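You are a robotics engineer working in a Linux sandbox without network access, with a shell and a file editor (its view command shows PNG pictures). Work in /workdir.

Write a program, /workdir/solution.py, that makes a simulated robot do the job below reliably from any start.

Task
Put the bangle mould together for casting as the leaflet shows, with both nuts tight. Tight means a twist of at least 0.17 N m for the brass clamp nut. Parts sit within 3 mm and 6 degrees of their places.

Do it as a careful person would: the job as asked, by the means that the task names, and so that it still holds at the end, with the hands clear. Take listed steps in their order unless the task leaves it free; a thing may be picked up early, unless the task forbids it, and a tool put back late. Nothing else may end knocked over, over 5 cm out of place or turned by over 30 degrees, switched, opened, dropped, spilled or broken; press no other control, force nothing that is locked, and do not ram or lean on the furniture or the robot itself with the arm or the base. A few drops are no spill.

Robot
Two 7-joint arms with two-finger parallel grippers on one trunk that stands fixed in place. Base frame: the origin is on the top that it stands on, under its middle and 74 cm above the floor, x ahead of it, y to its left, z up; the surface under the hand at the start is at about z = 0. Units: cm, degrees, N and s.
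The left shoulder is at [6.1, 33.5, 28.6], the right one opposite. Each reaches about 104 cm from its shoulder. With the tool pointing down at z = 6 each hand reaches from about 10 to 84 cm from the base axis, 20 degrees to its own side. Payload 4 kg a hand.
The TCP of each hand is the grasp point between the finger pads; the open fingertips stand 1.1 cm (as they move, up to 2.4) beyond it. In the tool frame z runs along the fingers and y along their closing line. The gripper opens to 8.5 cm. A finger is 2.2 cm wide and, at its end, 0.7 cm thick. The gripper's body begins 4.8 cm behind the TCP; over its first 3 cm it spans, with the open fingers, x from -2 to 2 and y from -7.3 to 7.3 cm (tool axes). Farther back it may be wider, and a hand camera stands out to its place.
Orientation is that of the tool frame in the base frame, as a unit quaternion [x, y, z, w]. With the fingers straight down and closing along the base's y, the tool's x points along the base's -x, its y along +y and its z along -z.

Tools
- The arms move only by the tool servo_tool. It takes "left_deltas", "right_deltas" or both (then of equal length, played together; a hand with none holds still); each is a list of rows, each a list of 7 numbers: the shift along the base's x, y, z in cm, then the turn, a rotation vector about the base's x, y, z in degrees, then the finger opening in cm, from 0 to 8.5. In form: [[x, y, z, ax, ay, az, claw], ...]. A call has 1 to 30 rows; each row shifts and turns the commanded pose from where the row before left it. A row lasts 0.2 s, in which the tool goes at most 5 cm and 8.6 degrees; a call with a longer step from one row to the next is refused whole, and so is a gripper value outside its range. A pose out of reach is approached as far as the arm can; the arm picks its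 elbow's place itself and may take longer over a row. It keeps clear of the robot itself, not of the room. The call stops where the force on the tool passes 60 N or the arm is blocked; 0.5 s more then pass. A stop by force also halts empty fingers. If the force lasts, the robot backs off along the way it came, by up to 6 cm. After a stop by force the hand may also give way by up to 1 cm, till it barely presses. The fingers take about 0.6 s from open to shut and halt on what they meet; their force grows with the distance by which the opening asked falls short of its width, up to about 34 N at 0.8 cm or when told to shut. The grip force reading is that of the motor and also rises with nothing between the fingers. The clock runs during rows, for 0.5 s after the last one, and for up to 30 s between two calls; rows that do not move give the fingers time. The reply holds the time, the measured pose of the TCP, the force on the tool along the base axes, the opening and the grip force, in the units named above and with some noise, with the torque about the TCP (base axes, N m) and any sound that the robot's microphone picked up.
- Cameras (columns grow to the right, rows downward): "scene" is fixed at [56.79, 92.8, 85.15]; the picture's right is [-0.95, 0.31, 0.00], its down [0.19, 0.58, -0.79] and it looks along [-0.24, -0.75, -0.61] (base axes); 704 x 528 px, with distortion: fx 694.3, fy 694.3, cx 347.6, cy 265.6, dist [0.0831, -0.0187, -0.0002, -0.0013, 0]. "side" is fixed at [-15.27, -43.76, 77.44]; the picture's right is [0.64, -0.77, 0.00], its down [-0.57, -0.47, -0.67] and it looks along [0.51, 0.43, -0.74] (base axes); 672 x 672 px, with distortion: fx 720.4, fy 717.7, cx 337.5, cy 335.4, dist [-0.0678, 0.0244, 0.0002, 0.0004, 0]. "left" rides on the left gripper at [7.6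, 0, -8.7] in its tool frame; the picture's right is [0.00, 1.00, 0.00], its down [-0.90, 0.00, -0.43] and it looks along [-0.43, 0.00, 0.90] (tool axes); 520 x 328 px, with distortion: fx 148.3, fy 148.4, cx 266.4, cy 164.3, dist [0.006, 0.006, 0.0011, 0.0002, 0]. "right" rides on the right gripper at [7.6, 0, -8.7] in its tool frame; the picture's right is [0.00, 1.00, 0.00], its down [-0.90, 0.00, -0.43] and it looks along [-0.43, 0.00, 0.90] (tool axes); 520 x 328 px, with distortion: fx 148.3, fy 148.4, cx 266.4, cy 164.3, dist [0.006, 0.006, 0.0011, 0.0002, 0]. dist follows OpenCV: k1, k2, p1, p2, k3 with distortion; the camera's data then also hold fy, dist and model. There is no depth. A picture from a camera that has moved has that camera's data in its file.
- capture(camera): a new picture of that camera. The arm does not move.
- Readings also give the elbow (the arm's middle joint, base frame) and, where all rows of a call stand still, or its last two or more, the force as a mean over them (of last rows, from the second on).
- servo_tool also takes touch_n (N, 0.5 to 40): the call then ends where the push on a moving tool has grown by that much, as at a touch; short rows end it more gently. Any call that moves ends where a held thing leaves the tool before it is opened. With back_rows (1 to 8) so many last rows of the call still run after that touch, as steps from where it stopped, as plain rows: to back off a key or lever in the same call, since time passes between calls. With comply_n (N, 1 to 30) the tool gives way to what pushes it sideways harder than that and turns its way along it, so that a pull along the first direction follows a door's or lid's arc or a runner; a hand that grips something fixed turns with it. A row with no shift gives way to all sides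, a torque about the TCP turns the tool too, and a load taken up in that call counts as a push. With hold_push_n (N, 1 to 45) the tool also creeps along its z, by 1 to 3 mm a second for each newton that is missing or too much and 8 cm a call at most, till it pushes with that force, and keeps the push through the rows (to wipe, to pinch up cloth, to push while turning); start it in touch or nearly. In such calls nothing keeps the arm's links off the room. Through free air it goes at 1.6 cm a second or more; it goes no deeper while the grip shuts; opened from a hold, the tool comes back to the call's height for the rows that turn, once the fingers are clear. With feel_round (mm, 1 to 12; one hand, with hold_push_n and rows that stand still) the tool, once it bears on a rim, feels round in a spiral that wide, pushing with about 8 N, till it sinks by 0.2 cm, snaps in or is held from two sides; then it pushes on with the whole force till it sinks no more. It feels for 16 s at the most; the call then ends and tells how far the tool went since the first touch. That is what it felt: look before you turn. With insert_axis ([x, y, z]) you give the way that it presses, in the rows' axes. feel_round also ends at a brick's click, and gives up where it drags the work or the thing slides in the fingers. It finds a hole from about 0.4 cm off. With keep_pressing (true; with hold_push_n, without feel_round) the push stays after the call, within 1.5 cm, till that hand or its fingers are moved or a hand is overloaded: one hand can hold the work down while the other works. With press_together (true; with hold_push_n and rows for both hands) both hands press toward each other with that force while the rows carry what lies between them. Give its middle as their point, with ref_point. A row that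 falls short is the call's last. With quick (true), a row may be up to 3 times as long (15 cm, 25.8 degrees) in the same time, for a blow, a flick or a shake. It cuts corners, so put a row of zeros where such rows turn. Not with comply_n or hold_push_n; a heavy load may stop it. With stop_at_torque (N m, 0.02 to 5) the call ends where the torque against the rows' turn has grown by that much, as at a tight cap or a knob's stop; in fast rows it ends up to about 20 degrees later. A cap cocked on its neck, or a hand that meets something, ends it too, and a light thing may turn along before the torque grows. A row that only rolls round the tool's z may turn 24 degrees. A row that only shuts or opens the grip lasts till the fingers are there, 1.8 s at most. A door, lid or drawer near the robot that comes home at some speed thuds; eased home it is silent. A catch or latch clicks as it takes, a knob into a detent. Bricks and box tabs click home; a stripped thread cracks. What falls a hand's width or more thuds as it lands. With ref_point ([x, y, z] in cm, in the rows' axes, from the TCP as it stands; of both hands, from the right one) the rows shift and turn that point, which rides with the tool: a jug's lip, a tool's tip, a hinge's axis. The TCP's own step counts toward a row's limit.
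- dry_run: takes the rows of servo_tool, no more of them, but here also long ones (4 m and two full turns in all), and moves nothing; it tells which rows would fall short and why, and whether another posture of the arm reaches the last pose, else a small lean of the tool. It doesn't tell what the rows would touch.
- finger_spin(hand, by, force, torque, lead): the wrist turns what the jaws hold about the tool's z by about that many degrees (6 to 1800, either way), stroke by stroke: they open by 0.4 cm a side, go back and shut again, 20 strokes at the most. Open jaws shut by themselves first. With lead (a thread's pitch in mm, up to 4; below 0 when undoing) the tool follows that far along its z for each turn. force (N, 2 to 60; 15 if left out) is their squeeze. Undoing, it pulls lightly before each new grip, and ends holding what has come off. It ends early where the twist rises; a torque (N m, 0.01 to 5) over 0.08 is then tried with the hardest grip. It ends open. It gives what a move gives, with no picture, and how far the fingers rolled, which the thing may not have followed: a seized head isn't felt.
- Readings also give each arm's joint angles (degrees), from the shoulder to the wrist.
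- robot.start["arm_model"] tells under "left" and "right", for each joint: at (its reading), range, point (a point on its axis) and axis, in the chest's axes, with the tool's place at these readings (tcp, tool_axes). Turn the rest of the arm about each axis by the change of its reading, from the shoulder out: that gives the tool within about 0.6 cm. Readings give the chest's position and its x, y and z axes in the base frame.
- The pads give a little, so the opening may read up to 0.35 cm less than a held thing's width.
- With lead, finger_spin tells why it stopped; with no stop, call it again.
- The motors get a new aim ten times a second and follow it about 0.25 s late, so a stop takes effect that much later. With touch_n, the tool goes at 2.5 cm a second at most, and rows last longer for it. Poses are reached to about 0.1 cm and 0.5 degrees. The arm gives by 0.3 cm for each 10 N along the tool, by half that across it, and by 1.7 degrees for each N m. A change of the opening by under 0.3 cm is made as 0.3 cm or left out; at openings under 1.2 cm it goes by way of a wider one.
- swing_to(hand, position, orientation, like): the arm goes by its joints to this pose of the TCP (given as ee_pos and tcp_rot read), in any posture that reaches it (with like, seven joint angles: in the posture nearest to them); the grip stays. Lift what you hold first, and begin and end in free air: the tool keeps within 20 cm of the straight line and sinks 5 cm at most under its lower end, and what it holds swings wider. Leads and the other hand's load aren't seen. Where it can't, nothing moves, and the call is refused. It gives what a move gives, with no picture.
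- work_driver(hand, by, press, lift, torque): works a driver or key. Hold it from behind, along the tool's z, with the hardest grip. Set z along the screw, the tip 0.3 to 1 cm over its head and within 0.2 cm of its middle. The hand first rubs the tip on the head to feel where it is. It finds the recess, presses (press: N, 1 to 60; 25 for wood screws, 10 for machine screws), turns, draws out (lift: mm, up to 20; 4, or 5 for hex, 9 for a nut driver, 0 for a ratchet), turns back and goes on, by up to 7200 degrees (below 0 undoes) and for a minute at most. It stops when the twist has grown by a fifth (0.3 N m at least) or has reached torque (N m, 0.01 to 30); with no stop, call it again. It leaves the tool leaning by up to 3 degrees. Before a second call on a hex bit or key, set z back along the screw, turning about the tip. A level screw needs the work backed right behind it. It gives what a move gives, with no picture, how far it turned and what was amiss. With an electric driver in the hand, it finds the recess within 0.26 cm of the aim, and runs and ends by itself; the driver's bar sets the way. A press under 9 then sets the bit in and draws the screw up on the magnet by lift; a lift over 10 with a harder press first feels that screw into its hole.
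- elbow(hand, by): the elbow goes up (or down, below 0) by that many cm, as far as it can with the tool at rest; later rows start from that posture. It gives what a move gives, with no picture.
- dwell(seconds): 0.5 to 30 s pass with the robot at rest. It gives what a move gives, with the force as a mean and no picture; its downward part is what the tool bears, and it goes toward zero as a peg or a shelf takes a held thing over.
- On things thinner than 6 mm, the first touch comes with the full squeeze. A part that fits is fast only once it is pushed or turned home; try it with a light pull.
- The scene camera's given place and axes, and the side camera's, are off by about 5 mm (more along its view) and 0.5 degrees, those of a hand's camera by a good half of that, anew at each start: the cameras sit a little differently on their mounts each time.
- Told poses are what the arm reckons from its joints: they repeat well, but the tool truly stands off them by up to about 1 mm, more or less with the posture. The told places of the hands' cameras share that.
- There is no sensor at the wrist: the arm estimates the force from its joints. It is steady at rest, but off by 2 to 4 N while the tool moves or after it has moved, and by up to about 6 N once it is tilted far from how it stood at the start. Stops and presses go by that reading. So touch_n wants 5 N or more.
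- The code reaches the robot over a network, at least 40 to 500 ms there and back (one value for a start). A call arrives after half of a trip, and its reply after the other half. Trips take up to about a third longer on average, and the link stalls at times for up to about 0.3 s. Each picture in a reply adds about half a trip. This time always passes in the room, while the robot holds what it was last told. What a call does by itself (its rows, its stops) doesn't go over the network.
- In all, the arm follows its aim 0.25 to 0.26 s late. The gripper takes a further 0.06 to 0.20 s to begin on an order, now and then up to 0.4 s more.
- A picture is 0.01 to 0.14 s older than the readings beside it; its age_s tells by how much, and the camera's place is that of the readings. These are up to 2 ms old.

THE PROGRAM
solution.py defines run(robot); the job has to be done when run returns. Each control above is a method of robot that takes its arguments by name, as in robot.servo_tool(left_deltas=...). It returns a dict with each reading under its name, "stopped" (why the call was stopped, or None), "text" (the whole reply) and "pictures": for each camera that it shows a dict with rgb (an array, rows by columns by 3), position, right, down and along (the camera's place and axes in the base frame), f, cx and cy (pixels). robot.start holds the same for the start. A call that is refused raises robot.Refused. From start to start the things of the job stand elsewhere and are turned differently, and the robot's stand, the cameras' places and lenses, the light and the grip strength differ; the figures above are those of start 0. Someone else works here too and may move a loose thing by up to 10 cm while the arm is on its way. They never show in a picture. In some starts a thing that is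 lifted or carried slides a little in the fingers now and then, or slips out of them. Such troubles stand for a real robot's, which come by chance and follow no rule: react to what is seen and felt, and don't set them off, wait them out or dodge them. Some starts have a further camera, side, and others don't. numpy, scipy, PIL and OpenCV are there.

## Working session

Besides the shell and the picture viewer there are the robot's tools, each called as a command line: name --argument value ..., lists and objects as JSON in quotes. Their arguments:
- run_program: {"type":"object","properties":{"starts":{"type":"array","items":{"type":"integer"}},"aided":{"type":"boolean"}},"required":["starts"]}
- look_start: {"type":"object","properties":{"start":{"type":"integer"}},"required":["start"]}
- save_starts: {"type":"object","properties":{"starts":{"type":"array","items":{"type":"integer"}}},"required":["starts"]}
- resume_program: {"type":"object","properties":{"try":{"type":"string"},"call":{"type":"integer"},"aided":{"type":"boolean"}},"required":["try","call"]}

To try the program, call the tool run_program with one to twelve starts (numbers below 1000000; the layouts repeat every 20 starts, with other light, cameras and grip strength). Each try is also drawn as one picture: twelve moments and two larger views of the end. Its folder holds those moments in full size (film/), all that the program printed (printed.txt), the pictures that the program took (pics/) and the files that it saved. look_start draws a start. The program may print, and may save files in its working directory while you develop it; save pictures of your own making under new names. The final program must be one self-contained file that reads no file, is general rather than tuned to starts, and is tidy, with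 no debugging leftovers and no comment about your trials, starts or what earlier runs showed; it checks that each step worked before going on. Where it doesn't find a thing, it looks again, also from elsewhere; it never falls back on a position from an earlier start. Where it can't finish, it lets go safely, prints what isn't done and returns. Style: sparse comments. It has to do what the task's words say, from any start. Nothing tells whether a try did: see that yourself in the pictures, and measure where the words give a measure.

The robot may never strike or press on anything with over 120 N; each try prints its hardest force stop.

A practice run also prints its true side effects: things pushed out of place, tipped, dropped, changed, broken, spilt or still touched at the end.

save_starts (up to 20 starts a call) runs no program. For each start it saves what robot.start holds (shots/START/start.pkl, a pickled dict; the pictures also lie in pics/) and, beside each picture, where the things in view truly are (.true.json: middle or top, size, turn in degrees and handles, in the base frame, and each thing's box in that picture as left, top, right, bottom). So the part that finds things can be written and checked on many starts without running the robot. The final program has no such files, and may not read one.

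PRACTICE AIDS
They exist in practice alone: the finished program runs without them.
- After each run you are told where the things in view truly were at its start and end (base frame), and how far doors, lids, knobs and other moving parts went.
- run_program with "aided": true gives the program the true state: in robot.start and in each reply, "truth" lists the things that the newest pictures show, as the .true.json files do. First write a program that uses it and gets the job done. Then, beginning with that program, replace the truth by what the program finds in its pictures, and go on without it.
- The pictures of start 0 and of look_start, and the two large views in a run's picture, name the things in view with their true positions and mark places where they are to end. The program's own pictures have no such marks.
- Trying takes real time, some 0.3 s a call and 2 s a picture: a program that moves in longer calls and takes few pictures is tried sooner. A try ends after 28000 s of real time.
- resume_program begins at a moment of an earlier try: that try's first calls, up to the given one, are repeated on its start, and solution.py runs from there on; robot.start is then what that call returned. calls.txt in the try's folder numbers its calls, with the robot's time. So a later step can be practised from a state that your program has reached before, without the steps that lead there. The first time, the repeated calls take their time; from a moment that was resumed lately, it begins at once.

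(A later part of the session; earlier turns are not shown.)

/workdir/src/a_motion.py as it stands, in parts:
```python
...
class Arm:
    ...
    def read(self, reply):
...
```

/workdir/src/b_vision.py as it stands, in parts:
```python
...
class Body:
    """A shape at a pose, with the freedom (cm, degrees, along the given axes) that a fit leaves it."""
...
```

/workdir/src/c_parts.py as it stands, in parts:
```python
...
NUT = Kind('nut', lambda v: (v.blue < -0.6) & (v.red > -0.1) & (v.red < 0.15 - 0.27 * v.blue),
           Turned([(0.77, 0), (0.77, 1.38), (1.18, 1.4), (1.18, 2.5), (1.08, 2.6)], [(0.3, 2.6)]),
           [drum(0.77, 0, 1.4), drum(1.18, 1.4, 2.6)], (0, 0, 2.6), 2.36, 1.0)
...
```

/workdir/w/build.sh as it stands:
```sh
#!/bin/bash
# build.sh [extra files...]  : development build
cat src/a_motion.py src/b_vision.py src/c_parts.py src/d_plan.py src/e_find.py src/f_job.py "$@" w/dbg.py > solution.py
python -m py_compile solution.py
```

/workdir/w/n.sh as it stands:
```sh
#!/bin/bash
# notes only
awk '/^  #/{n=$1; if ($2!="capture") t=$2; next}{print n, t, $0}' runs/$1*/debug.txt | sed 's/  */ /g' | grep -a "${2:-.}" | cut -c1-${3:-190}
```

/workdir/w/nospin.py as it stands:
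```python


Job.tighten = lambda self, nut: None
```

```bash
cd /workdir; cat src/f_job.py
```

```text
# ---------------------------------------------------------------- the job

STEPS = [CORE, SHELL, SHELL, PLATE, NUT, NUT, VENT, CONE]
WORK_AREA = np.array([[9.0, -55.0], [54.0, 55.0]])
SURFACES = (0.3, 1.3, 3.2)
PITCH, NUT_START = 0.1, 0.63


class Seat:
    """Where a part belongs on another. Its foot engages at the height entry, and is let go short of its place."""

    def __init__(self, on, at, turned, entry, short=0.0):
        self.on, self.at, self.turned, self.entry, self.short = on, np.array(at, float), turned, entry, short

    @property
    def p(self):
        return self.on.at(self.at)

    @property
    def yaw(self):
        return self.on.yaw + self.turned

    def holds(self, part):
        """Whether the part sits here; a nut may still stand high on its stud, a shell be askew on it."""
        anchor = np.array([STUD * (part.kind is SHELL), 0, 0])
        off = part.at(anchor) - self.p - turn([0, 0, self.yaw]) @ anchor
        return (np.hypot(*off[:2]) < 0.35 and -0.4 < off[2] < (0.85 if part.kind is NUT else 0.3)
                and part.R[2, 2] > (0.997 if part.kind.big else 0.98)
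                and (part.kind.round or abs(wrap(part.yaw - self.yaw)) < 15))


class Job(Bench):

    def fitted(self, kind):
        return [part for part in self.parts if part.kind is kind and part.fitted]

    def loose(self, kind):
        return [part for part in self.parts if part.kind is kind and not part.fitted]

    def seats(self, kind):
        """The free places for a part of this kind."""
        on = (self.fitted(PLATE) or self.fitted(BASE))[0]
        if kind is CORE:
            return [Seat(on, BASE_TOP * UP, 0, 2.25)]
        if kind is SHELL:
            turns = [first.yaw - on.yaw + 180 for first in self.fitted(SHELL)] or [0, 180]
            return [Seat(on, STUD * (np.round(heading(by)) - heading(by)) + BASE_TOP * UP, by, STUD_TOP, SHELL.depth + 0.15)
                    for by in turns]
        if kind is PLATE:
            return [Seat(on, (BASE_TOP + 2) * UP, by, 6.5) for by in (0, 180)]
        if kind is NUT:
            seats = [Seat(on, (x, 0, 0.8), 0, STUD_TOP, NUT_START) for x in (STUD, -STUD)]
            return [seat for seat in seats if all(np.linalg.norm(seat.p - nut.p) > 3 for nut in self.fitted(NUT))]
        return [Seat(on, (VENT_PORT if kind is VENT else CONE_PORT) - 0.73 * UP, 0, PLATE_TOP)]

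    # looking

    def look(self, arm):
        view = View(arm, self.robot.capture(camera=arm.side)['pictures'][arm.side])
        if arm.load:
            self.check_load(arm, view)
            view = view.without([arm.load.part])
        return view

    def check_load(self, arm, view):
        """Follow a held part that has slid or swung in the fingers."""
        load, kind = arm.load, arm.load.kind
        if not arm.holds(kind.width):
            raise Trouble(f'the {kind.name} slipped out')
        p, R = load.seen or (load.p, load.R)
        fits = []
        for slid, swung in ((0, 0), (0.6, 0), (0, 10), (0, -10), (0.6, 10), (0.6, -10)):
            body = Body(kind.shape, arm.p + arm.R @ p, arm.R @ R, axes=arm.R)
            body.pivot, body.freedom = load.pinch, np.array([0.03 if load.seen and load.sure else 0.3, 0.1, 0.5, 0.5, 5, 0.5])
            body.p, body.R = body.moved(np.array([0, 0, slid, 0, swung, 0]))
            fit([body], [view], (5, 4, 3, 2, 2))
            fits.append(body)
            if body.match > 0.7:
                break
        body = max(fits, key=lambda body: body.match + 0.1 * (body is fits[0]))
        shift = ((body.at(load.pinch) - arm.p) @ arm.R - p - R @ load.pinch) * [1, 0, 1]
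        swing = Rot.from_matrix(arm.R.T @ body.R @ R.T).as_rotvec(degrees=True) * [0, 1, 0]
        changed = np.linalg.norm(shift) > 0.15 or abs(swing[1]) > (1.2 if kind.big else 2.5)
        note('   in hand', shift, swing[1].round(1), f'{body.match:.2f}', 'CHANGED' * bool(changed and load.seen), len(fits))
        if body.match > 0.5 and (changed or not load.seen):
            def moved(p, R):
                return p + R @ load.pinch + shift - turn(swing) @ R @ load.pinch, turn(swing) @ R
            if load.seen or not load.sure:
                load.p, load.R = moved(load.p, load.R)
            p, R = moved(p, R)
        load.seen = p, R
        load.part.p, load.part.R = arm.p + arm.R @ load.p, arm.R @ load.R

    def inspect(self, arm, pose, joints):
        """Look at what lies under the pose from both sides, and then from just above it."""
        near = [part.heights.max() for part in self.parts
                if np.linalg.norm(part.middle - pose[:3]) < 25 and not (arm.load and part is arm.load.part)]
        hover = raised(pose, max(5, max(near, default=0) + 1.5 - self.lowest(arm, pose[None, :3], frame(*pose[3:])[None])))
        poses = np.array([hover + np.r_[9 * heading(pose[3] + way), 0, 0] for way in (40, -40, 90, -90, 0, 135, -135)])
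        angles = arm.reach(poses, joints)
        cost = strain(angles) + np.arange(7) + 50 * (self.clearance(arm, angles, 8.5, arm.load and arm.load.part) < 1)
        ways = [way for way in cost.argsort()[:2] if cost[way] < 50]
        self.travel(arm, *((poses[ways[0]], angles[ways[0]]) if ways else (hover, arm.reach(hover, joints)[0])))
        views = [self.look(arm)]
        for stop in [*poses[ways[1:]], hover]:
            arm.go(stop, 2.5)
            views.append(self.look(arm))
        return views

    def survey(self, sideways=False):
        """Pictures of the whole work area."""
        views = []
        for arm in self.arms:
            arm.claw = 8.5
            for x, y, z in ((26, 4, 22), (26, 19, 22), (28, 34, 25)):
                pose = np.array([x, y * arm.sign, z, 180 - 75 * sideways * arm.sign, 0], float)
                self.travel(arm, pose, arm.postures(pose[None])[0])
                views.append(self.look(arm))
        return views

    def calibrate(self, arm, views):
        """Measure how the camera sits on the hand, from four sides of a flat part."""
        views = [view for view in views if view.arm is arm]
        parts = locate(SHELL, views, WORK_AREA, SURFACES[:1], 2) + locate(PLATE, views, WORK_AREA, SURFACES[:1])
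        parts, bases = [part for part in parts if part.level], locate(BASE, views, WORK_AREA, [0])
        if not parts or not bases:
            return
        self.front = max(part.middle[0] for part in parts + bases) + 7
        part = min(parts, key=lambda part: abs(np.linalg.norm(part.middle - arm.shoulder) - 32))
        out, close = part.middle - arm.shoulder, []
        spot = arm.shoulder + heading(bearing(out)) * max(25.5, np.hypot(*out[:2])) + 9 * UP
        for way in (45, 135, 225, 315):
            pose = np.r_[spot, bearing(out) + way, 0]
            self.travel(arm, pose, arm.postures(pose[None])[0])
            close.append(self.look(arm))
        part.freedom = np.array([1, 1, 0, 0, 0, 5.0])
        fit([part], close, (12, 10, 8, 6, 4, 3), calibrate=True)
        part.freedom[2] = 0.5
        fit([part, bases[0]], views + close, (4, 3, 2, 2), calibrate=True)
        note('   height', part.p, part.match, bases[0].match, arm.mount)
        part.p[2], part.freedom[2] = 0.5 * (part.p[2] > 0.25), 0
        fit([part], close, (4, 3, 2, 2), calibrate=True)
        note('calib', arm.side, arm.mount, part.p, part.yaw, part.match)
        arm.calibrated = part.match > 0.7
        arm.mount = arm.mount * arm.calibrated

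    def track(self, views):
        """Bring the pose of the mould, and of the shells while they show, up to date."""
        mould = [part for part in self.parts if part.fitted]
        guide = (self.fitted(PLATE) or mould)[0]
        poses = [(part.p, part.R) for part in mould]
        p, R = guide.p, guide.R

        def carry(to):
            change = to.R @ R.T
            for part, (old_p, old_R) in zip(mould, poses):
                part.p, part.R = to.p + change @ (old_p - p), change @ old_R

        def guesses():
            yield Part(guide.kind, p, R)
            for guess in level_guesses(guide.kind, views, around(p, 16), [p[2]], 4):
                yield Part(guide.kind, guess.p, guess.R @ turn([0, 0, 180 * (guess.R[:, 0] @ R[:, 0] < 0)]))

        for guess in guesses():
            carry(guess)
            bare = [view.without([part for part in mould if part.p[2] > p[2]]) for view in views]
            fit([guess], bare, (5, 4, 3, 2, 2))
            note('   track', guide.kind.name, guess.p - p, f'{guess.yaw - bearing(R[:, 0]):.2f} m{guess.match:.2f} s{guess.seen:.2f}')
            if guess.match > 0.55:
                carry(guess)
                break
        else:
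            carry(Part(guide.kind, p, R))
            raise Trouble('the mould is not to be seen')
        for shell in self.fitted(SHELL) if guide.kind is BASE else ():
            trial = Body(SHELL.shape, shell.p, shell.R, (0.1, 0.1, 0, 0, 0, 5))
            trial.pivot = np.array([STUD, 0, 0])
            fit([trial], views, (8, 6, 4, 3, 2, 2))
            note('   shell', (trial.p - guide.p) @ guide.R, f'{wrap(2 * (trial.yaw - guide.yaw)) / 2:.2f} m{trial.match:.2f}')
            if trial.match > 0.55:
                shell.p, shell.R = trial.p, trial.R

    def take_stock(self, views):
        """Find the mould and all parts that are still loose."""
        if self.fitted(BASE):
            self.track(views)
        parts = [part for part in self.parts if part.fitted] or locate(BASE, views, WORK_AREA, [0])
        for kind in dict.fromkeys(STEPS) if parts else ():
            missing = STEPS.count(kind) - len(self.fitted(kind))
            if missing:
                parts += locate(kind, [view.without(self.fitted(kind)) for view in views], WORK_AREA, SURFACES, missing)
        self.parts = parts
        self.front = max([self.front] + [part.middle[0] + 6 for part in parts])
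        self.sides = max([self.sides] + [abs(part.middle[1]) + 6 for part in parts])

    def spot(self, part, views):
        """Find the part again, close up; the record of it is replaced or struck out."""
        kind = part.kind
        others = [other for other in self.parts if other.kind is kind and other is not part]
        found = locate(kind, [view.without(others) for view in views], around(part.middle, 13),
                       {0.3, round(part.heights.min(), 1)}, hints=[part] * part.upright)
        self.parts.remove(part)
        if not found:
            raise Trouble(f'the {kind.name} is not where it was')
        for surface in (0.0, 0.5):
            if found[0].level and abs(found[0].p[2] - surface) < 0.2:
                found[0].p[2] = surface
        self.parts.insert(0, found[0])
        return found[0]

    def begin(self):
        """Clear the view, calibrate both cameras and find the base."""
        for arm in self.arms:
            arm.go(raised(arm.aim, max(1, 31 - arm.p[2])))
        for arm in self.arms + self.arms:
            if abs(arm.joints - self.rest(arm)[1]).max() > 30:
                with contextlib.suppress(Trouble):
                    arm.swing(*self.rest(arm))
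        for attempt in range(4):
            with contextlib.suppress(Trouble):
                views = self.survey(attempt % 2)
                for arm in self.arms:
                    if not arm.calibrated:
                        self.calibrate(arm, views)
                if all(arm.calibrated for arm in self.arms):
                    self.take_stock(views)
            if self.parts:
                return
        raise Trouble('the mould and its parts were not found')

    # handling

    def pick(self, arm, part, grip):
        kind = part.kind
        arm.claw = kind.opening
        arm.go(np.r_[grip[:2], arm.aim[2], grip[3:]], 2.0)
        arm.play(arm.still(2))
        left = arm.lower(raised(grip, 1.0), 0.5)
        left = left + 1.0 if left else arm.lower(grip if part.upright else raised(grip, -0.15), 0.25)
        if left > (kind.depth - 0.5 if part.upright else 0.55):
            self.blocked.append(grip)
            raise Trouble(f'something is in the way of the {kind.name}')
        if left:
            arm.go(raised(arm.aim, 0.1))
        arm.grip(kind.width - 1.0)
        if not arm.holds(kind.width):
            arm.grip(kind.opening)
            raise Trouble(f'the fingers missed the {kind.name}')
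        arm.load = Load(part, arm.p, arm.R)
        arm.load.home = arm.aim, arm.joints
        if part.level:
            self.look(arm)
        arm.go(raised(arm.aim, 2.5), 1.0)
        self.look(arm)

    def let_go(self, arm):
        kind, arm.load = arm.load.kind, None
        arm.grip(kind.width + 0.8)
        arm.go(raised(arm.aim, 4.5), 1.0)
        arm.claw = 8.5

    def set_down(self, arm, pose, joints):
        above = raised(pose, 2.5)
        self.travel(arm, above, arm.reach(above, joints)[0])
        arm.lower(raised(pose, -0.3), 0.3)
        arm.load.part.p, arm.load.part.R = arm.p + arm.R @ arm.load.p, arm.R @ arm.load.R
        self.let_go(arm)

    def free_hands(self):
        """Put back whatever is still held, and strike out what has been lost."""
        for arm in self.arms:
            if arm.load and arm.holds(arm.load.kind.width):
                self.set_down(arm, *arm.load.home)
            elif arm.load:
                self.parts.remove(arm.load.part)
                arm.load = None

    def insert(self, arm, seat, yaw):
        """Lower the load into its seat, trying round about while it lands on something; tells whether it went in."""
        load, kind = arm.load, arm.load.kind
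        arm.go(load.over(seat.p * [1, 1, 0] + (seat.entry + 0.8) * UP, yaw)[0], 1.0)
        beyond, threaded = 0.0 if kind is SHELL else 0.4, False
        for k in range(18):
            if k % 6 < 2:
                self.look(arm)
            shift = 0.075 * np.sqrt(k) * heading(137.5 * k) * (0.3 if threaded else 1)
            twist = 0.6 * ((k + 1) // 2 % 5) * (-1) ** k * threaded
            goal = load.over(seat.p + shift + (seat.short - beyond) * UP, yaw + twist)[0]
            arm.go(np.r_[goal[:2], arm.aim[2], goal[3:]], 1.0)
            high = arm.lower(goal, 0.2) - beyond
            note('   lowered', k, round(high, 2))
            if high < 0.2:
                return True
            threaded = not kind.round and seat.p[2] + seat.short + high < seat.entry - 0.5
            arm.go(raised(arm.aim, 0.35), 1.0)
        return False

    def place(self, arm, seat):
        """Carry the load to the seat and leave it there; gives the seat as last seen and the tool's pose and joints."""
        load = arm.load
        for _ in range(3):
            cost, pose, joints = self.landing(arm, load, seat)
            if not np.isfinite(cost):
                break
            expected = seat.p
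            self.track(self.inspect(arm, pose, joints))
            seat = min(self.seats(load.kind), key=lambda new: np.linalg.norm(new.p - seat.p) + abs(wrap(new.yaw - seat.yaw)))
            yaw = pose[3] if load.kind.round else load.yaw_for(seat.yaw)
            note('PLACE', load.kind.name, pose, joints)
            if np.linalg.norm(seat.p - expected) < 1 and abs(load.lean - pose[4]) < 5 and self.insert(arm, seat, yaw):
                self.let_go(arm)
                load.part.p, load.part.R = seat.p + NUT_START * (load.kind is NUT) * UP, turn([0, 0, seat.yaw])
                return pose, joints
        raise Trouble(f'the {load.kind.name} does not go into its place')

    def settled(self, part):
        part.fitted = any(seat.holds(part) for seat in self.seats(part.kind))
        return part.fitted

    def attempt(self, kind):
        """One go at bringing a part of this kind into its place."""
        for sideways in (False, True):
            if not self.loose(kind):
                self.take_stock(self.survey(sideways))
        if not self.loose(kind):
            raise Trouble(f'the {kind.name} is not to be found')
        expected = self.loose(kind)[0]
        if self.settled(expected):
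            return
        arm, grip, joints, seat = self.plan(expected, self.seats(kind))
        note('PICK', kind.name, arm.side, grip, joints)
        part = self.spot(expected, self.inspect(arm, grip, joints))
        if self.settled(part):
            return
        axis = 2 if kind.round else 0
        if np.linalg.norm(part.middle - expected.middle) > 1 or part.R[:, axis] @ expected.R[:, axis] < 0.97:
            raise Trouble(f'the {kind.name} keeps moving')
        askew = bearing(part.R[:, axis]) - bearing(expected.R[:, axis]) if abs(part.R[2, axis]) < 0.9 else 0
        self.pick(arm, part, part.grips(np.array([grip[3] + askew]), grip[4])[0])
        if arm.load.inverted:
            self.set_down(arm, *self.landing(arm, arm.load, seat)[1:])
            raise Trouble(f'the {kind.name} is not yet the right way up')
        views = self.inspect(arm, *self.place(arm, seat))
        part.fitted = True
        try:
            self.track(views)
        finally:
            part.fitted = False
        if not self.settled(self.spot(part, views)):
            raise Trouble(f'the {kind.name} did not stay in its place')

    def persist(self, step, *arguments):
        for _ in range(12):
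            try:
                self.free_hands()
                return step(*arguments)
            except Trouble as trouble:
                note('TROUBLE', trouble)
                last = trouble
        raise last

    def tighten(self, nut):
        """Spin a nut down its stud till the twist rises, and see that it sits on the plate."""
        best = (np.inf,)
        for arm, ahead in itertools.product(self.arms, (-80, -95, -65)):
            stroke = nut.grips(bearing(nut.p - arm.shoulder) + ahead - np.array([0, 80, 160]), 0)
            joints = arm.postures(stroke)[::6]
            cost = strain(joints).sum() + 20 * max(0, 0.5 - self.clearance(arm, joints, 3.8, nut).min())
            best = min(best, (cost, arm, stroke[0], joints[0]), key=lambda option: option[0])
        if len(best) == 1:
            raise Trouble('no hand can turn the nut')
        _, arm, pose, joints = best
        note('SPIN', arm.side, pose, joints)
        high = self.nut_height(nut, self.inspect(arm, pose, joints))
        arm.claw = 3.8
        arm.go(np.r_[nut.p[:2], arm.aim[2:]], 2.0)
        arm.play(arm.still(2))
        for call, torque in enumerate((0.27, 0.27, 0.27, 0.27, 0.21)):
            level = PLATE_TOP + max(0.0, high) + NUT.hold[2] - 0.9 + tip_reach(NUT.width)
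            if call:
                arm.go(np.r_[arm.aim[:2], level, arm.aim[3:]])
            elif arm.lower(np.r_[arm.aim[:2], level, arm.aim[3:]], 0.4):
                raise Trouble('the fingers do not get round the nut')
            before = arm.p[2]
            stopped = arm.call('finger_spin', hand=arm.side, by=1800, force=15, torque=torque, lead=10 * PITCH)
            high, arm.aim, arm.claw = high - (before - arm.p[2]), arm.pose, 3.8
            if stopped:
                break
        arm.go(raised(arm.aim, 4.5), 1.0)
        arm.claw = 8.5
        if self.nut_height(nut, self.inspect(arm, pose, joints)) > 0.25 or 'twist' not in (stopped or ''):
            raise Trouble('a nut is not tight')

    def nut_height(self, nut, views):
        """How far the nut stands above the plate."""
        self.track(views)
        trial = Body(NUT.shape, nut.p, nut.R)
        fits = [polish(Part(NUT, np.r_[nut.p[:2], PLATE_TOP + high], np.eye(3)), views, [view.stencil(NUT) for view in views])
                for high in (0, NUT_START)]
        seen = max(fits, key=lambda part: part.rating)
        note('   nut', seen.p - nut.p, seen.p[2], f'{seen.rating:.2f}')
        if seen.rating < LIKELY or np.linalg.norm((seen.p - nut.p)[:2]) > 0.5:
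            raise Trouble('a nut is not to be seen on its stud')
        nut.p = seen.p
        return nut.p[2] - PLATE_TOP

    def assemble(self):
        self.begin()
        for kind in STEPS:
            self.persist(self.attempt, kind)
            if kind is NUT:
                for nut in self.fitted(NUT):
                    self.persist(self.tighten, nut)


def run(robot):
    job = Job(robot)
    try:
        job.assemble()
        print('The mould is put together and both nuts are tight.')
    except Trouble as trouble:
        print(f'Not finished: {trouble}.')
    with contextlib.suppress(Trouble):
        job.persist(lambda: [job.park(arm) for arm in job.arms])
```

```bash
cd /workdir; w/n.sh 016; ls runs/ | tail -8; ls runs/016*/ ; cat w/off.py
```

```text
#16 35.1 locate half shell [32.63 19.91 1.11] t0 y78.5 r1.00 m0.98 c0.92; [32.89 30.17 1.11] t0 y176.0 r0.99 m0.97 c0.90; [ 34.54 -16.48 -0.1 ] t0 y90.1 r0.05 m0.61 c0.00;
#16 35.1 locate plate [ 34.55 -19.78 0.9 ] t0 y90.1 r0.89 m0.86 c0.97; [ 25.19 -14.24 1.57] t0 y90.4 r0.42 m0.57 c0.02;
#16 35.1 ports [0.68 0.71 0. ] [0.4 0.4 0. ] [ True True False]
#16 35.1 locate base [34.4 2.75 1.51] t0 y68.4 r0.58 m0.56 c0.91; [ 35.33 -16.02 1.51] t0 y89.9 r0.36 m0.44 c0.38;
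#30 69.1 height [32.13 16.56 0.54] 0.9547866689375616 0.8620247741802675 [ 0.07 0.13 -0.44 -0.03 0.2 0.02]
#30 69.1 calib left [ 0.12 0.13 -0.39 -0.01 0.05 0.02] [32.13 16.56 0.5 ] 78.40878742697733 0.9404455654649813
#30 69.1 locate half shell [32.76 20.02 1.44] t0 y78.5 r0.96 m0.95 c0.85; [32.99 30.19 1.53] t0 y176.1 r0.96 m0.98 c0.71; [26.06 33.28 0.99] t0 y79.7 r0.34 m0.49 c0.05;
#30 69.1 locate plate [ 34.77 -19.81 1.41] t0 y90.1 r0.92 m0.89 c0.94; [ 35.68 -21.66 0.42] t0 y-0.0 r0.39 m0.45 c0.72;
#30 69.1 ports [0.7 0.71 0.74] [0.39 0.33 0.35] [ True True True]
#30 69.1 locate base [34.63 2.55 1.51] t0 y68.7 r1.01 m0.98 c0.97; [ 35.19 -20.87 1.51] t0 y90.1 r0.29 m0.41 c0.18;
#45 110.9 height [ 34.82 -19.99 0.51] 0.9512444645699741 0.9119976027415317 [-0.04 0.24 0.07 0.09 0.17 0.02]
#45 110.9 calib right [-0.03 0.21 0.06 -0.01 0.18 0.02] [ 34.82 -19.98 0.5 ] -89.95557219432371 0.9474489862453828
#45 110.9 locate base [34.65 2.32 1.51] t0 y68.7 r0.82 m0.79 c0.95; [ 35.21 -18.94 1.51] t0 y90.4 r0.27 m0.37 c0.28;
#45 110.9 locate core [22.66 24.35 2.37] t0 y0.0 r0.84 m0.84 c0.79; [35.67 30.11 2.44] t0 y-0.0 r0.27 m0.43 c0.00;
#45 110.9 locate half shell [33.04 30.03 1.45] t0 y176.0 r0.96 m0.96 c0.81; [33.04 30.03 1.45] t0 y176.0 r0.96 m0.96 c0.81; [32.8 19.78 1.41] t0 y78.6 r0.95 m0.93 c0.90;
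#45 110.9 locate plate [ 34.81 -20.01 1.24] t0 y90.2 r0.77 m0.74 c0.95; [33.26 18.3 1.14] t2 y169.0 r0.27 m0.49 c0.00;
#45 110.9 ports [0.7 0.74 0. 0.71 0.71 0.74] [0.43 0.41 0. 0.43 0.34 0.35] [ True True False True True True]
#45 110.9 locate nut [ 30.3 -32.56 1.48] t0 y0.0 r0.61 m0.66 c0.69; [ 29.06 -11.1 1.88] t0 y0.0 r0.61 m0.75 c0.51; [ 29.06 -11.1 1.88] t0 y0.0 r0.61 m0.75 c0.51;
#45 110.9 locate vent tube [ 24.45 -29.08 2.34] t0 y-0.0 r0.73 m0.74 c0.78; [ 24.72 -27.86 3.33] t0 y0.0 r0.33 m0.41 c0.64;
#45 110.9 locate pouring cone [ 23.22 -13.51 3.19] t0 y0.0 r0.71 m0.68 c0.86; [ 23.54 -12.25 4.1 ] t0 y0.0 r0.46 m0.50 c0.71;
#45 110.9 PICK core left [ 22.91 24.21 5.91 150. 15. ] [ 27.94 26.68 0. 138.26 1.06 30.06 1.08]
015_start33
015_start34
015_start35
015_start36
015_start37
015_start38
015_start39
016_start40
calls.txt
debug.txt
film
film.png
log.pkl
pics
printed.txt
solution.py
import sys,glob,pickle,json,types,os,time
for _f in 'a_motion b_vision c_parts d_plan e_find f_job'.split(): exec(open(f'src/{_f}.py').read())
np.set_printoptions(suppress=True,precision=3,linewidth=170)
def load(run,mounts=None):
    d=glob.glob(f'runs/{run}*')[0] if '_' not in run else 'runs/'+run
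    log=pickle.load(open(d+'/log.pkl','rb'))
    rob=types.SimpleNamespace(start=log[0][2]);arms={}
    for h in('left','right'):
        a=arms[h]=Arm(rob,h)
        for l in open(d+('/debug.txt' if os.path.exists(d+'/debug.txt') else '/printed.txt')):
            if l.startswith('calib '+h): a.mount=np.array(l.split('[')[1].split(']')[0].split(),float);a.calibrated=True
    files=[f for f in sorted(glob.glob(d+'/pics/*.png'),key=lambda f:int(f.split('/')[-1].split('_')[0])) if '/000_' not in f];V={}
    files=files[-sum(len(o['pictures']) for _,_,o in log[1:]):]
    for i,(name,kw,o) in enumerate(log[1:],1):
        if 't' in o:
            for a in arms.values(): a.read(o)
        for cam,pic in o['pictures'].items():
            f=files.pop(0)
            if cam in arms:
                pic=dict(pic,rgb=cv2.imread(f)[...,::-1]);v=View(arms[cam],pic);v.name=f'{i}';v.call=i;v.truth=o.get('truth');v.pic=pic;V[i]=v
    return arms,V,log
def draw(v,bodies,sc=3,crop=None,hand=False,at=None):
    im=v.rgb[...,::-1].astype(np.uint8).copy()
    if hand: im[~v.clear]=im[~v.clear]//2+np.array([90,0,0],np.uint8)
    im=cv2.resize(im,None,fx=sc,fy=sc,interpolation=cv2.INTER_CUBIC);U=[]
    for b in bodies:
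        P,T=b.shape.outline((v.camera()[0]-b.p)@b.R);uv=(v.project(b.at(P))+.5)*sc-.5;U.append(uv)
        for u in uv: cv2.circle(im,tuple(np.round(u*16).astype(int).tolist()),14,(255,0,255) if len(U)%2 else (255,255,0),-1,cv2.LINE_AA,4)
    if crop:
        c=(np.vstack(U).min(0)+np.vstack(U).max(0))/2 if at is None else v.project(np.array(at,float))*sc;im=cv2.getRectSubPix(im,(crop,crop),(float(round(c[0])),float(round(c[1]))))
    cv2.putText(im,v.name,(3,14),0,.5,(0,0,255),1);return im
def rect(v,o,ex,ey,w,h,ppc=60,grid=1):
    a=np.arange(-w/2,w/2,1/ppc);b=np.arange(h/2,-h/2,-1/ppc);A,B=np.meshgrid(a,b)
    uv=v.project(np.array(o,float)+A[...,None]*np.array(ex)+B[...,None]*np.array(ey)).astype(np.float32)
    im=np.clip(cv2.remap(v.rgb,uv,None,cv2.INTER_CUBIC),0,255)[...,::-1].astype(np.uint8).copy()
    if grid:
        for i in np.arange(-20,20,grid):
            for j in np.arange(-20,20,grid):
                cv2.drawMarker(im,(int(round((i+w/2)*ppc)),int(round((h/2-j)*ppc))),(255,255,0) if i and j else (255,0,255),cv2.MARKER_CROSS,5,1)
    cv2.putText(im,v.name,(3,14),0,.5,(0,0,255),1);return im
def sidev(v,o,axis,w,h,ppc=80,grid=.5):
    axis=np.array(axis,float);ex=unit(np.cross(o-v.camera()[0],axis));return rect(v,o,ex,axis,w,h,ppc,grid)
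def tile(ims,cols,out='w/a.png'):
    H=max(i.shape[0] for i in ims);W=max(i.shape[1] for i in ims)
    ims=[cv2.copyMakeBorder(i,0,H-i.shape[0],0,W-i.shape[1],0) for i in ims]
    while len(ims)%cols: ims.append(ims[0]*0)
    cv2.imwrite(out,np.vstack([np.hstack(ims[i:i+cols]) for i in range(0,len(ims),cols)]))
def tune(make,x0,bodies,names,sc=5,crop=300):
    def cost(x):
        c=0;sh=make(x)
        for b,vs in bodies:
            for v in vs:
                P,T=sh.outline((v.camera()[0]-b.p)@b.R);t,n,f,s=v.edges(b.at(P),T@b.R.T,3,sh.channels)
                r=((v.project(b.at(P))-t)*n).sum(1);c+=np.mean(np.where(f,np.log1p((r/.6)**2),2.5)[s])
        return c
    x=np.array(x0,float)
    for it in range(4):
        for b,vs in bodies: b.shape=make(x);fit([b],vs,(4,3,2))
        for i in range(len(x)):
            d=np.array([-.1,-.05,-.02,0,.02,.05,.1])/(1+(it>=2));x[i]+=d[np.argmin([cost(x+np.eye(len(x))[i]*k) for k in d])]
    print(dict(zip(names.split(),x.round(3).tolist())),[(b.p,round(b.match,2)) for b,_ in bodies])
    return [draw(v,[b],sc,crop) for b,vs in bodies for v in vs]
K={'mould base plate':BASE,'mould core':CORE,'pink half shell':SHELL,'blue mould plate':PLATE,'brass clamp nut':NUT,'green vent tube':VENT,'orange pouring cone':CONE}
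def topart(t):
    k=K[t['name']];R=turn([0,0,t['yaw']]);c=np.array(t['centre'],float)
    if t['tilt']>20: R=turn([0,0,t['yaw']+90])@turn([0,t['tilt'],0])
    return Part(k,c-R@[2.9*(k is SHELL),0,t['size'][2]/2],R)
LAY=pickle.load(open('w/layouts.pkl','rb'))
def truth(n): return [topart(t) for t in LAY[n%20] if t['name'] in K]
def survey(n): return load(f'01{4 if n<30 else 5}_start{n}')
def note(*a): print(*a)
```

View /workdir/start0/pics/000_scene.png

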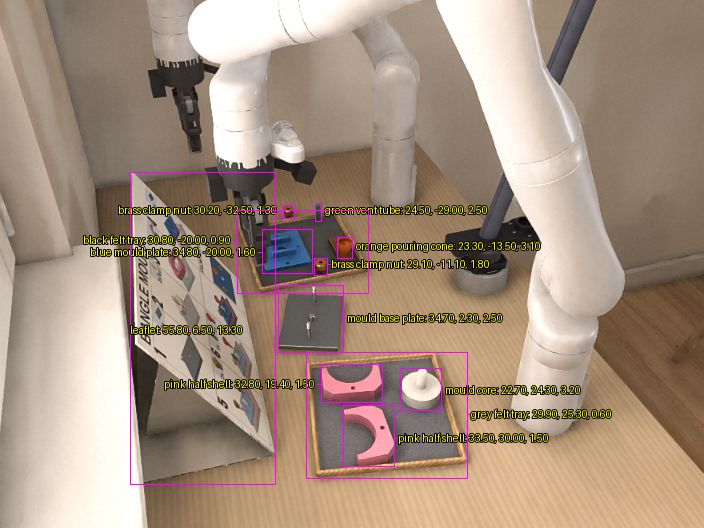

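```bash
cd /workdir; python - <<'E'
import re
p='src/f_job.py';s=open(p).read()
s=s.replace("hints=[part] * part.upright)","hints=[part] if part.upright else [])")
s=s.replace("        trial = Body(NUT.shape, nut.p, nut.R)\n","")
open(p,'w').write(s)
E
w/build.sh w/nospin.py
```

```text
(no output)
```

run_program --starts '[40,41,42,45]'

```text
start 40: the program ran to its end; ended at 553 s after 350 calls; force stops 0; side effects: none; picture: runs/017_start40/film.png
truly, at the start (base frame, cm): mould base plate middle [34.7, 2.3, 2.5], turned -111.0 degrees; mould core middle [22.7, 24.3, 3.2], turned 8.0 degrees; pink half shell middle [33.5, 30.0, 1.5], turned 176.0 degrees; pink half shell middle [32.8, 19.4, 1.5], turned 79.0 degrees; blue mould plate middle [34.8, -20.0, 1.6], turned -90.0 degrees; orange pouring cone middle [23.3, -13.5, 3.1], turned -90.0 degrees; green vent tube middle [24.5, -29.0, 2.5], turned 173.0 degrees; brass clamp nut middle [30.2, -32.5, 1.3], turned 23.0 degrees; brass clamp nut middle [29.1, -11.1, 1.8], turned 4.0 degrees; leaflet middle [55.8, 6.5, 13.3], turned -94.0 degrees; black felt tray middle [30.8, -20.0, 0.9], turned -90.0 degrees; grey felt tray middle [29.9, 25.3, 0.6], turned -101.0 degrees
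truly, at the end (base frame, cm): mould base plate middle [34.7, 2.4, 2.5], turned -111.0 degrees; mould core middle [34.7, 2.4, 3.9], turned -7.0 degrees; pink half shell middle [33.7, -0.3, 2.2], turned -111.0 degrees; pink half shell middle [35.8, 5.1, 2.2], turned 68.0 degrees; blue mould plate middle [34.8, 2.4, 4.3], turned -112.0 degrees; orange pouring cone middle [38.0, 1.1, 5.4], turned 165.0 degrees; green vent tube middle [31.6, 3.7, 5.3], turned -52.0 degrees; brass clamp nut middle [32.9, -2.2, 5.9], turned 98.0 degrees; brass clamp nut middle [36.5, 6.9, 5.9], turned 15.0 degrees; grey felt tray middle [29.9, 25.3, 0.6], turned -101.0 degrees; black felt tray middle [30.8, -20.0, 0.9], turned -90.0 degrees; leaflet middle [55.8, 6.5, 13.3], turned -94.0 degrees
The mould is put together and both nuts are tight.

start 41: the program ran to its end; ended at 1009 s after 493 calls; force stops 0; side effects: none; picture: runs/017_start41/film.png
truly, at the start (base frame, cm): mould base plate middle [26.1, -2.9, 2.5], turned 17.0 degrees; mould core middle [22.7, 22.0, 3.2], turned -100.0 degrees; pink half shell middle [33.9, 24.3, 1.5], turned 66.0 degrees; pink half shell middle [31.9, 15.2, 1.5], turned 80.0 degrees; blue mould plate middle [34.8, -25.0, 1.6], turned -90.0 degrees; orange pouring cone middle [25.8, -18.1, 2.6], turned 38.0 degrees; green vent tube middle [31.5, -33.5, 2.5], turned -170.0 degrees; brass clamp nut middle [23.3, -28.2, 1.8], turned -90.0 degrees; brass clamp nut middle [25.1, -37.7, 1.3], turned 28.0 degrees; leaflet middle [56.2, -8.8, 13.3], turned -86.0 degrees; black felt tray middle [30.8, -25.0, 0.9], turned -90.0 degrees; grey felt tray middle [28.9, 21.0, 0.6], turned -100.0 degrees
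truly, at the end (base frame, cm): mould base plate middle [26.1, -2.9, 2.5], turned 17.0 degrees; mould core middle [26.1, -2.9, 3.9], turned -115.0 degrees; pink half shell middle [23.3, -3.7, 3.6], turned -164.0 degrees; pink half shell middle [28.8, -2.0, 2.2], turned 17.0 degrees; blue mould plate middle [35.4, -24.4, 1.6], turned -90.0 degrees; orange pouring cone middle [25.8, -18.1, 2.6], turned 38.0 degrees; green vent tube middle [31.5, -33.5, 2.5], turned -170.0 degrees; brass clamp nut middle [23.3, -28.2, 1.8], turned -90.0 degrees; brass clamp nut middle [25.1, -37.7, 1.3], turned 28.0 degrees; black felt tray middle [30.8, -25.0, 0.9], turned -90.0 degrees; grey felt tray middle [28.9, 21.0, 0.6], turned -100.0 degrees; leaflet middle [56.2, -8.8, 13.3], turned -86.0 degrees
Not finished: the mould is not to be seen.

start 42: the program ran to its end; ended at 221 s after 84 calls; force stops 0; side effects: none; picture: runs/017_start42/film.png
truly, at the start (base frame, cm): mould base plate middle [28.4, 8.7, 2.5], turned 73.0 degrees; mould core middle [18.6, 27.4, 3.2], turned 94.0 degrees; pink half shell middle [30.9, 35.6, 1.5], turned -179.0 degrees; pink half shell middle [29.5, 25.8, 1.5], turned 92.0 degrees; blue mould plate middle [29.8, -15.0, 1.6], turned -90.0 degrees; orange pouring cone middle [27.6, -23.7, 2.6], turned -178.0 degrees; green vent tube middle [23.6, -29.7, 2.0], turned -131.0 degrees; brass clamp nut middle [17.5, -24.1, 1.8], turned 125.0 degrees; brass clamp nut middle [22.4, -16.6, 1.8], turned 93.0 degrees; leaflet middle [52.3, 7.1, 13.3], turned -90.0 degrees; black felt tray middle [25.8, -15.0, 0.9], turned -90.0 degrees; grey felt tray middle [25.3, 30.8, 0.6], turned -88.0 degrees
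truly, at the end (base frame, cm): mould base plate middle [28.4, 8.7, 2.5], turned 73.0 degrees; mould core middle [28.4, 8.6, 3.9], turned 79.0 degrees; pink half shell middle [30.9, 35.6, 1.5], turned -179.0 degrees; pink half shell middle [29.5, 25.8, 1.5], turned 92.0 degrees; blue mould plate middle [29.8, -15.0, 1.6], turned -90.0 degrees; orange pouring cone middle [27.6, -23.7, 2.6], turned -178.0 degrees; green vent tube middle [23.6, -29.7, 2.0], turned -131.0 degrees; brass clamp nut middle [17.5, -24.1, 1.8], turned 125.0 degrees; brass clamp nut middle [22.4, -16.6, 1.8], turned 93.0 degrees; grey felt tray middle [25.3, 30.8, 0.6], turned -88.0 degrees; black felt tray middle [25.8, -15.0, 0.9], turned -90.0 degrees; leaflet middle [52.3, 7.1, 13.3], turned -90.0 degrees
Not finished: no hand can take the half shell where it is.

start 45: the program ran to its end; ended at 1285 s after 790 calls; force stops 0; side effects: none; picture: runs/017_start45/film.png
truly, at the start (base frame, cm): mould base plate middle [24.9, 7.3, 2.5], turned -123.0 degrees; mould core middle [18.5, 28.3, 3.2], turned 2.0 degrees; pink half shell middle [28.9, 35.6, 1.5], turned -84.0 degrees; pink half shell middle [30.0, 25.3, 1.5], turned 96.0 degrees; blue mould plate middle [29.8, -15.0, 1.6], turned -90.0 degrees; orange pouring cone middle [25.3, -29.7, 2.1], turned 40.0 degrees; green vent tube middle [28.5, -6.6, 2.5], turned 84.0 degrees; brass clamp nut middle [16.3, -5.8, 1.8], turned 48.0 degrees; brass clamp nut middle [30.9, -28.5, 1.3], turned 40.0 degrees; leaflet middle [51.6, 15.0, 13.3], turned -90.0 degrees; black felt tray middle [25.8, -15.0, 0.9], turned -90.0 degrees; grey felt tray middle [25.4, 30.0, 0.6], turned -84.0 degrees
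truly, at the end (base frame, cm): mould base plate middle [24.7, 7.5, 2.5], turned -121.0 degrees; mould core middle [24.8, 7.5, 3.9], turned -42.0 degrees; pink half shell middle [23.2, 5.0, 2.2], turned -118.0 degrees; pink half shell middle [26.3, 10.0, 3.6], turned 60.0 degrees; blue mould plate middle [30.2, -14.4, 1.6], turned -87.0 degrees; orange pouring cone middle [25.3, -29.7, 2.1], turned 40.0 degrees; green vent tube middle [28.5, -6.6, 2.5], turned 84.0 degrees; brass clamp nut middle [16.3, -5.8, 1.8], turned 48.0 degrees; brass clamp nut middle [30.9, -28.5, 1.3], turned 40.0 degrees; grey felt tray middle [25.4, 30.0, 0.6], turned -84.0 degrees; black felt tray middle [25.8, -15.0, 0.9], turned -90.0 degrees; leaflet middle [51.6, 15.0, 13.3], turned -90.0 degrees
Not finished: the mould is not to be seen.
```

```bash
cd /workdir; w/n.sh 017_start40 . 150 | sed -n '16,200p' | grep -v "in hand\|ports"; w/n.sh 017_start40 "in hand" | awk '{printf "%s %s %s %s %s %s %s | ", $1,$5,$6,$7,$8,$9,$10}'
```

```text
#47 113.8 locate plate [ 34.77 -19.99 1.23] t0 y90.0 r0.88 m0.85 c0.95; [33.39 18.71 1.11] t0 y168.5 r0.36 m0.52 c0.00;
#47 113.8 locate nut [ 30.25 -32.54 1.34] t0 y0.0 r0.70 m0.75 c0.71; [ 29.07 -11.07 1.87] t0 y0.0 r0.58 m0.74 c0.48; [ 29.07 -11.07 1.87] t0 y0.0 r0.5
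#47 113.8 locate vent tube [ 24.44 -29.04 2.31] t0 y0.0 r0.81 m0.81 c0.81; [ 23.37 -28.47 2.73] t0 y-0.0 r0.09 m0.43 c0.12;
#47 113.8 locate pouring cone [ 23.23 -13.5 3.14] t0 y0.0 r0.74 m0.71 c0.86; [ 23.57 -12.24 4.05] t0 y0.0 r0.47 m0.51 c0.72;
#47 113.8 PICK core left [ 22.95 24.22 5.98 150. 15. ] [ 27.88 26.57 0. 138.17 1.08 30.25 1.12]
#55 148.0 locate core [24.15 21.63 2.55] t0 y0.0 r0.88 m0.87 c0.82; [22.84 24.4 2.19] t0 y0.0 r0.28 m0.35 c0.42;
#55 148.0 TROUBLE the core keeps moving
#55 148.0 PICK core left [ 24.31 21.54 6.01 150. 10. ] [ 31.36 25.3 0. 138.09 -0.54 26.62 -0.85]
#61 156.1 locate core [24.16 21.65 2.56] t0 y0.0 r0.87 m0.88 c0.78; [24.16 21.65 2.56] t0 y0.0 r0.87 m0.88 c0.78;
#77 176.0 track base [-0.02 0.03 0. ] -0.19 m0.89 s0.84
#77 176.0 PLACE core [ 34.84 2.17 6.71 135. 10.18] [46.53 39.92 0. 98.94 -0.35 51.32 -1.28]
#82 183.5 lowered 0 -0.4
#90 192.4 track core [ 0.03 -0.01 0. ] 0.10 m0.89 s1.00
#90 192.4 locate core [34.66 2.37 3.21] t0 y0.0 r0.91 m0.89 c0.88; [34.66 2.37 3.21] t0 y68.6 r0.91 m0.89 c0.88;
#90 192.4 PICK half shell left [ 33.12 21.19 3.72 168.44 0. ] [ 23.28 30.15 0. 134.28 -0.02 15.57 -11.69]
#96 201.3 locate half shell [32.76 19.8 1.48] t0 y78.4 r0.93 m0.91 c0.93; [32.76 19.8 1.48] t0 y78.4 r0.93 m0.91 c0.93;
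#111 220.6 track core [0. 0. 0.] 0.04 m0.91 s0.73
#111 220.6 PLACE half shell [ 36.4 6.74 5.74 158.53 0.13] [ 40.6 34.17 0. 113.96 -0.09 31.99 -19.05]
#115 227.8 lowered 0 0.0
#125 239.0 track half shell [0.02 0.04 0. ] -0.22 m0.84 s1.00
#125 239.0 locate half shell [35.9 5.47 2.23] t0 y68.4 r0.87 m0.84 c0.92; [35.9 5.47 2.23] t0 y68.4 r0.87 m0.84 c0.92;
#125 239.0 PICK half shell left [ 31.66 30.17 3.75 445.97 0. ] [ 6.01 28.37 0. 140.96 -0.03 10.68 88.06]
#133 254.1 locate half shell [33. 30.02 1.5 ] t0 y175.9 r0.95 m0.92 c0.93; [33. 30.02 1.5 ] t0 y175.9 r0.95 m0.92 c0.93;
#148 277.4 track half shell [ 0.01 -0.03 0. ] -0.20 m0.85 s0.87
#148 277.4 PLACE half shell [ 32.95 -1.94 5.81 158.4 0.16] [ 52.13 37.32 0. 106.2 -0.14 36.62 -30.4 ]
#153 285.9 lowered 0 0.0
#161 294.6 track half shell [-0.05 -0.04 0. ] 0.57 m0.86 s0.90
#161 294.6 locate half shell [33.47 -0.7 2.19] t0 y-111.2 r0.88 m0.86 c0.90; [33.47 -0.7 2.19] t0 y-111.2 r0.88 m0.86 c0.90;
#161 294.6 PICK plate right [ 34.78 -19.98 3.63 180.04 0. ] [ 24.11 31.39 0. 130.72 0.01 17.89 -24.07]
#168 305.9 locate plate [ 34.79 -20. 1.27] t0 y-90.0 r0.91 m0.88 c0.95; [ 34.79 -20.01 1.27] t0 y90.0 r0.85 m0.82 c0.95;
#183 326.5 track half shell [0.05 0.01 0. ] -0.10 m0.79 s0.52
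#183 326.5 PLACE plate [ 34.6 2.38 6.43 158.71 -0.11] [ 50.96 37.71 0. 103.43 0.18 38.82 -72.38]
#188 335.4 lowered 0 -0.4
#196 344.4 track plate [0.01 0.05 0. ] -0.18 m0.76 s1.00
#196 344.4 locate plate [34.72 2.42 3.97] t0 y-111.6 r0.81 m0.79 c0.92; [34.71 2.41 3.96] t0 y68.4 r0.77 m0.74 c0.92;
#196 344.4 PICK nut right [ 30.33 -32.54 4.02 180. 5. ] [ 0.68 28.58 0. 138.76 -0.19 17.66 -0.5 ]
#202 352.9 locate nut [ 30.27 -32.55 1.42] t0 y-0.0 r0.78 m0.81 c0.74;
#217 371.3 track plate [ 0.06 -0.05 0. ] -0.05 m0.76 s0.78
#217 371.3 PLACE nut [ 32.94 -2.04 8.66 255. 4.93] [ 50.33 33.6 0. 106.52 2.94 44.4 22.49]
#222 378.3 lowered 0 -0.4
#230 387.4 track plate [-0.02 -0.01 0. ] -0.12 m0.77 s0.65
#230 387.4 locate nut [32.91 -2.25 5.99] t0 y0.0 r0.54 m0.62 c0.64; [32.91 -2.25 5.99] t0 y0.0 r0.53 m0.61 c0.64;
#230 387.4 PICK nut right [ 29.07 -11.07 4.46 240. 0. ] [ 43.32 30.13 0. 129.97 0.01 19.9 16.68]
#236 395.7 locate nut [ 29.09 -11.11 1.88] t0 y0.0 r0.61 m0.67 c0.68; [ 29.09 -11.11 1.88] t0 y0.0 r0.61 m0.67 c0.68;
#251 416.2 track plate [0.01 0.02 0. ] 0.15 m0.75 s0.67
#251 416.2 PLACE nut [ 36.58 6.93 8.56 255. -0. ] [52.4 40.11 0. 92.39 0. 47.49 22.6 ]
#257 423.1 track plate [-0.02 -0.01 0. ] -0.18 m0.80 s0.71
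#257 423.1 PLACE nut [ 36.63 7.12 8.58 255. 5.97] [53.81 43.52 0. 85.31 2.58 56.76 19.67]
#262 430.0 lowered 0 -0.4
#270 438.8 track plate [0.01 0.02 0. ] 0.13 m0.81 s0.79
#270 438.8 locate nut [36.52 6.92 6.01] t0 y0.0 r0.62 m0.72 c0.60; [36.52 6.92 6.01] t0 y0.0 r0.62 m0.72 c0.60;
#270 438.8 PICK vent tube right [ 24.71 -28.97 5.33 195. 15. ] [ 12.72 27.89 0. 138.4 1.24 28.71 1.13]
#278 455.3 locate vent tube [ 24.46 -29.04 2.41] t0 y0.0 r0.78 m0.75 c0.86;
#293 476.2 track plate [ 0.04 -0. 0. ] -0.17 m0.87 s0.66
#293 476.2 PLACE vent tube [ 31.32 3.8 8.29 330. 14.84] [ 65.49 36.17 0. 104.51 21.99 42.91 67.86]
#298 483.7 lowered 0 -0.4
#306 492.8 track plate [ 0.02 -0.03 0. ] 0.15 m0.82 s0.67
#306 492.8 locate vent tube [31.6 3.69 5.27] t0 y-111.7 r0.77 m0.76 c0.81;
#306 492.8 PICK pouring cone right [ 23.23 -13.5 6.03 270. 0. ] [ 48.26 23.77 0. 139.49 0.01 16.73 41.74]
#312 499.5 locate pouring cone [ 23.32 -13.53 3.22] t0 y-0.0 r0.85 m0.81 c0.88;
#327 521.7 track plate [-0.05 0.07 0. ] 0.11 m0.73 s0.57
#327 521.7 PLACE pouring cone [ 38.04 1.08 8.4 165. 0.16] [ 46.51 36.88 0. 99.83 -0.21 43.36 -61.35]
#332 528.7 lowered 0 0.75
#337 534.0 lowered 1 0.75
#341 539.7 lowered 2 -0.4
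#349 548.8 track plate [ 0.02 -0.02 0. ] -0.05 m0.77 s0.52
#349 548.8 locate pouring cone [37.98 1.13 5.51] t0 y-111.6 r0.85 m0.86 c0.78;
#67 [-0.06 0. 0.01] -0.3 0.88 1 | #69 [0. 0. 0.01] 0.3 0.94 1 | #73 [-0.01 -0. 0.02] 0.3 0.84 1 | #75 [-0.01 -0. 0.02] 0.2 0.89 1 | #77 [ 0. -0. -0.] 0.6 0.80 | #79 [-0. 0. 0.02] 0.3 0.89 1 | #102 [-0.01 0. 0.02] -0.2 0.84 1 | #104 [0. 0. 0.] 0.1 0.84 1 | #107 [-0.01 0. 0.04] -0.3 0.85 1 | #109 [-0. 0. 0.03] -0.1 0.82 1 | #111 [0. 0. 0.] 0.3 0.81 1 | #113 [-0.01 0. 0.03] 0.1 0.82 1 | #139 [-0.01 -0. 0.01] -0.2 0.89 1 | #141 [-0. -0. -0.] 0.0 0.88 1 | #144 [-0.01 -0. 0.03] 0.0 0.87 1 | #146 [-0.01 -0. 0.01] 0.1 0.80 1 | #148 [-0.01 -0. 0.01] 0.3 0.84 1 | #150 [-0.01 -0. -0. ] 0.4 0.86 | #174 [-0.02 0. 0.03] -0.1 0.89 1 | #176 [ 0. 0. -0.] 0.0 0.89 | #179 [0.03 0. 0.03] -0.2 0.64 6 | #181 [0.07 0. 0.01] -0.5 0.63 6 | #183 [0.11 0. 0.01] -0.9 0.74 1 | #185 [0.08 0. 0.01] -0.6 0.68 2 | #208 [ 0.11 0. -0.14] -1.8 0.83 | #210 [-0. 0. 0.01] -0.4 0.82 1 | #213 [ 0.01 0. -0. ] -0.1 | #215 [0.01 0. 0.01] -0.0 0.82 1 | #217 [0. 0. 0.] -1.0 0.82 1 | #219 [0. 0. 0.] -1.2 0.83 1 | #242 [-0.08 0. 0.11] -8.1 0.76 1 | #244 [0. 0. 0.] 0.4 0.73 1 | #247 [0.01 0. 0.01] 3.2 0.69 CHANGED | #249 [0.01 0. 0.02] 2.8 0.63 CHANGED | #251 [ 0.01 0. -0.02] 1.5 0.78 | #253 [ 0.01 0. -0.07] 2.3 0.71 | #255 [ 0.01 0. -0.06] 1.7 0.73 | #257 [ 0.01 0. -0.03] 0.6 0.78 | #259 [ 0. 0. -0.02] -1.8 0.75 | #284 [ 0.09 -0. -0.1 ] -2.5 | #286 [-0. -0. 0.] -0.4 0.91 1 | #289 [-0. -0. 0.01] 0.0 0.95 1 | #291 [-0. -0. -0.] 0.5 0.86 1 | #293 [-0. -0. -0.] -0.1 0.94 1 | #295 [-0. -0. 0.] -0.4 0.85 1 | #318 [ 0.04 0. -0.05] -0.7 0.82 | #320 [ 0.02 0. -0.02] 1.1 0.84 | #323 [-0.01 0. 0.02] -0.0 0.72 1 | #325 [-0.01 0. 0.03] 0.2 0.73 1 | #327 [-0.01 0. 0.02] 0.3 0.75 1 | #329 [-0. 0.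 0.03] 0.8 0.76 1 | #334 [-0. 0. 0.03] 0.6 0.76 1 | 
```

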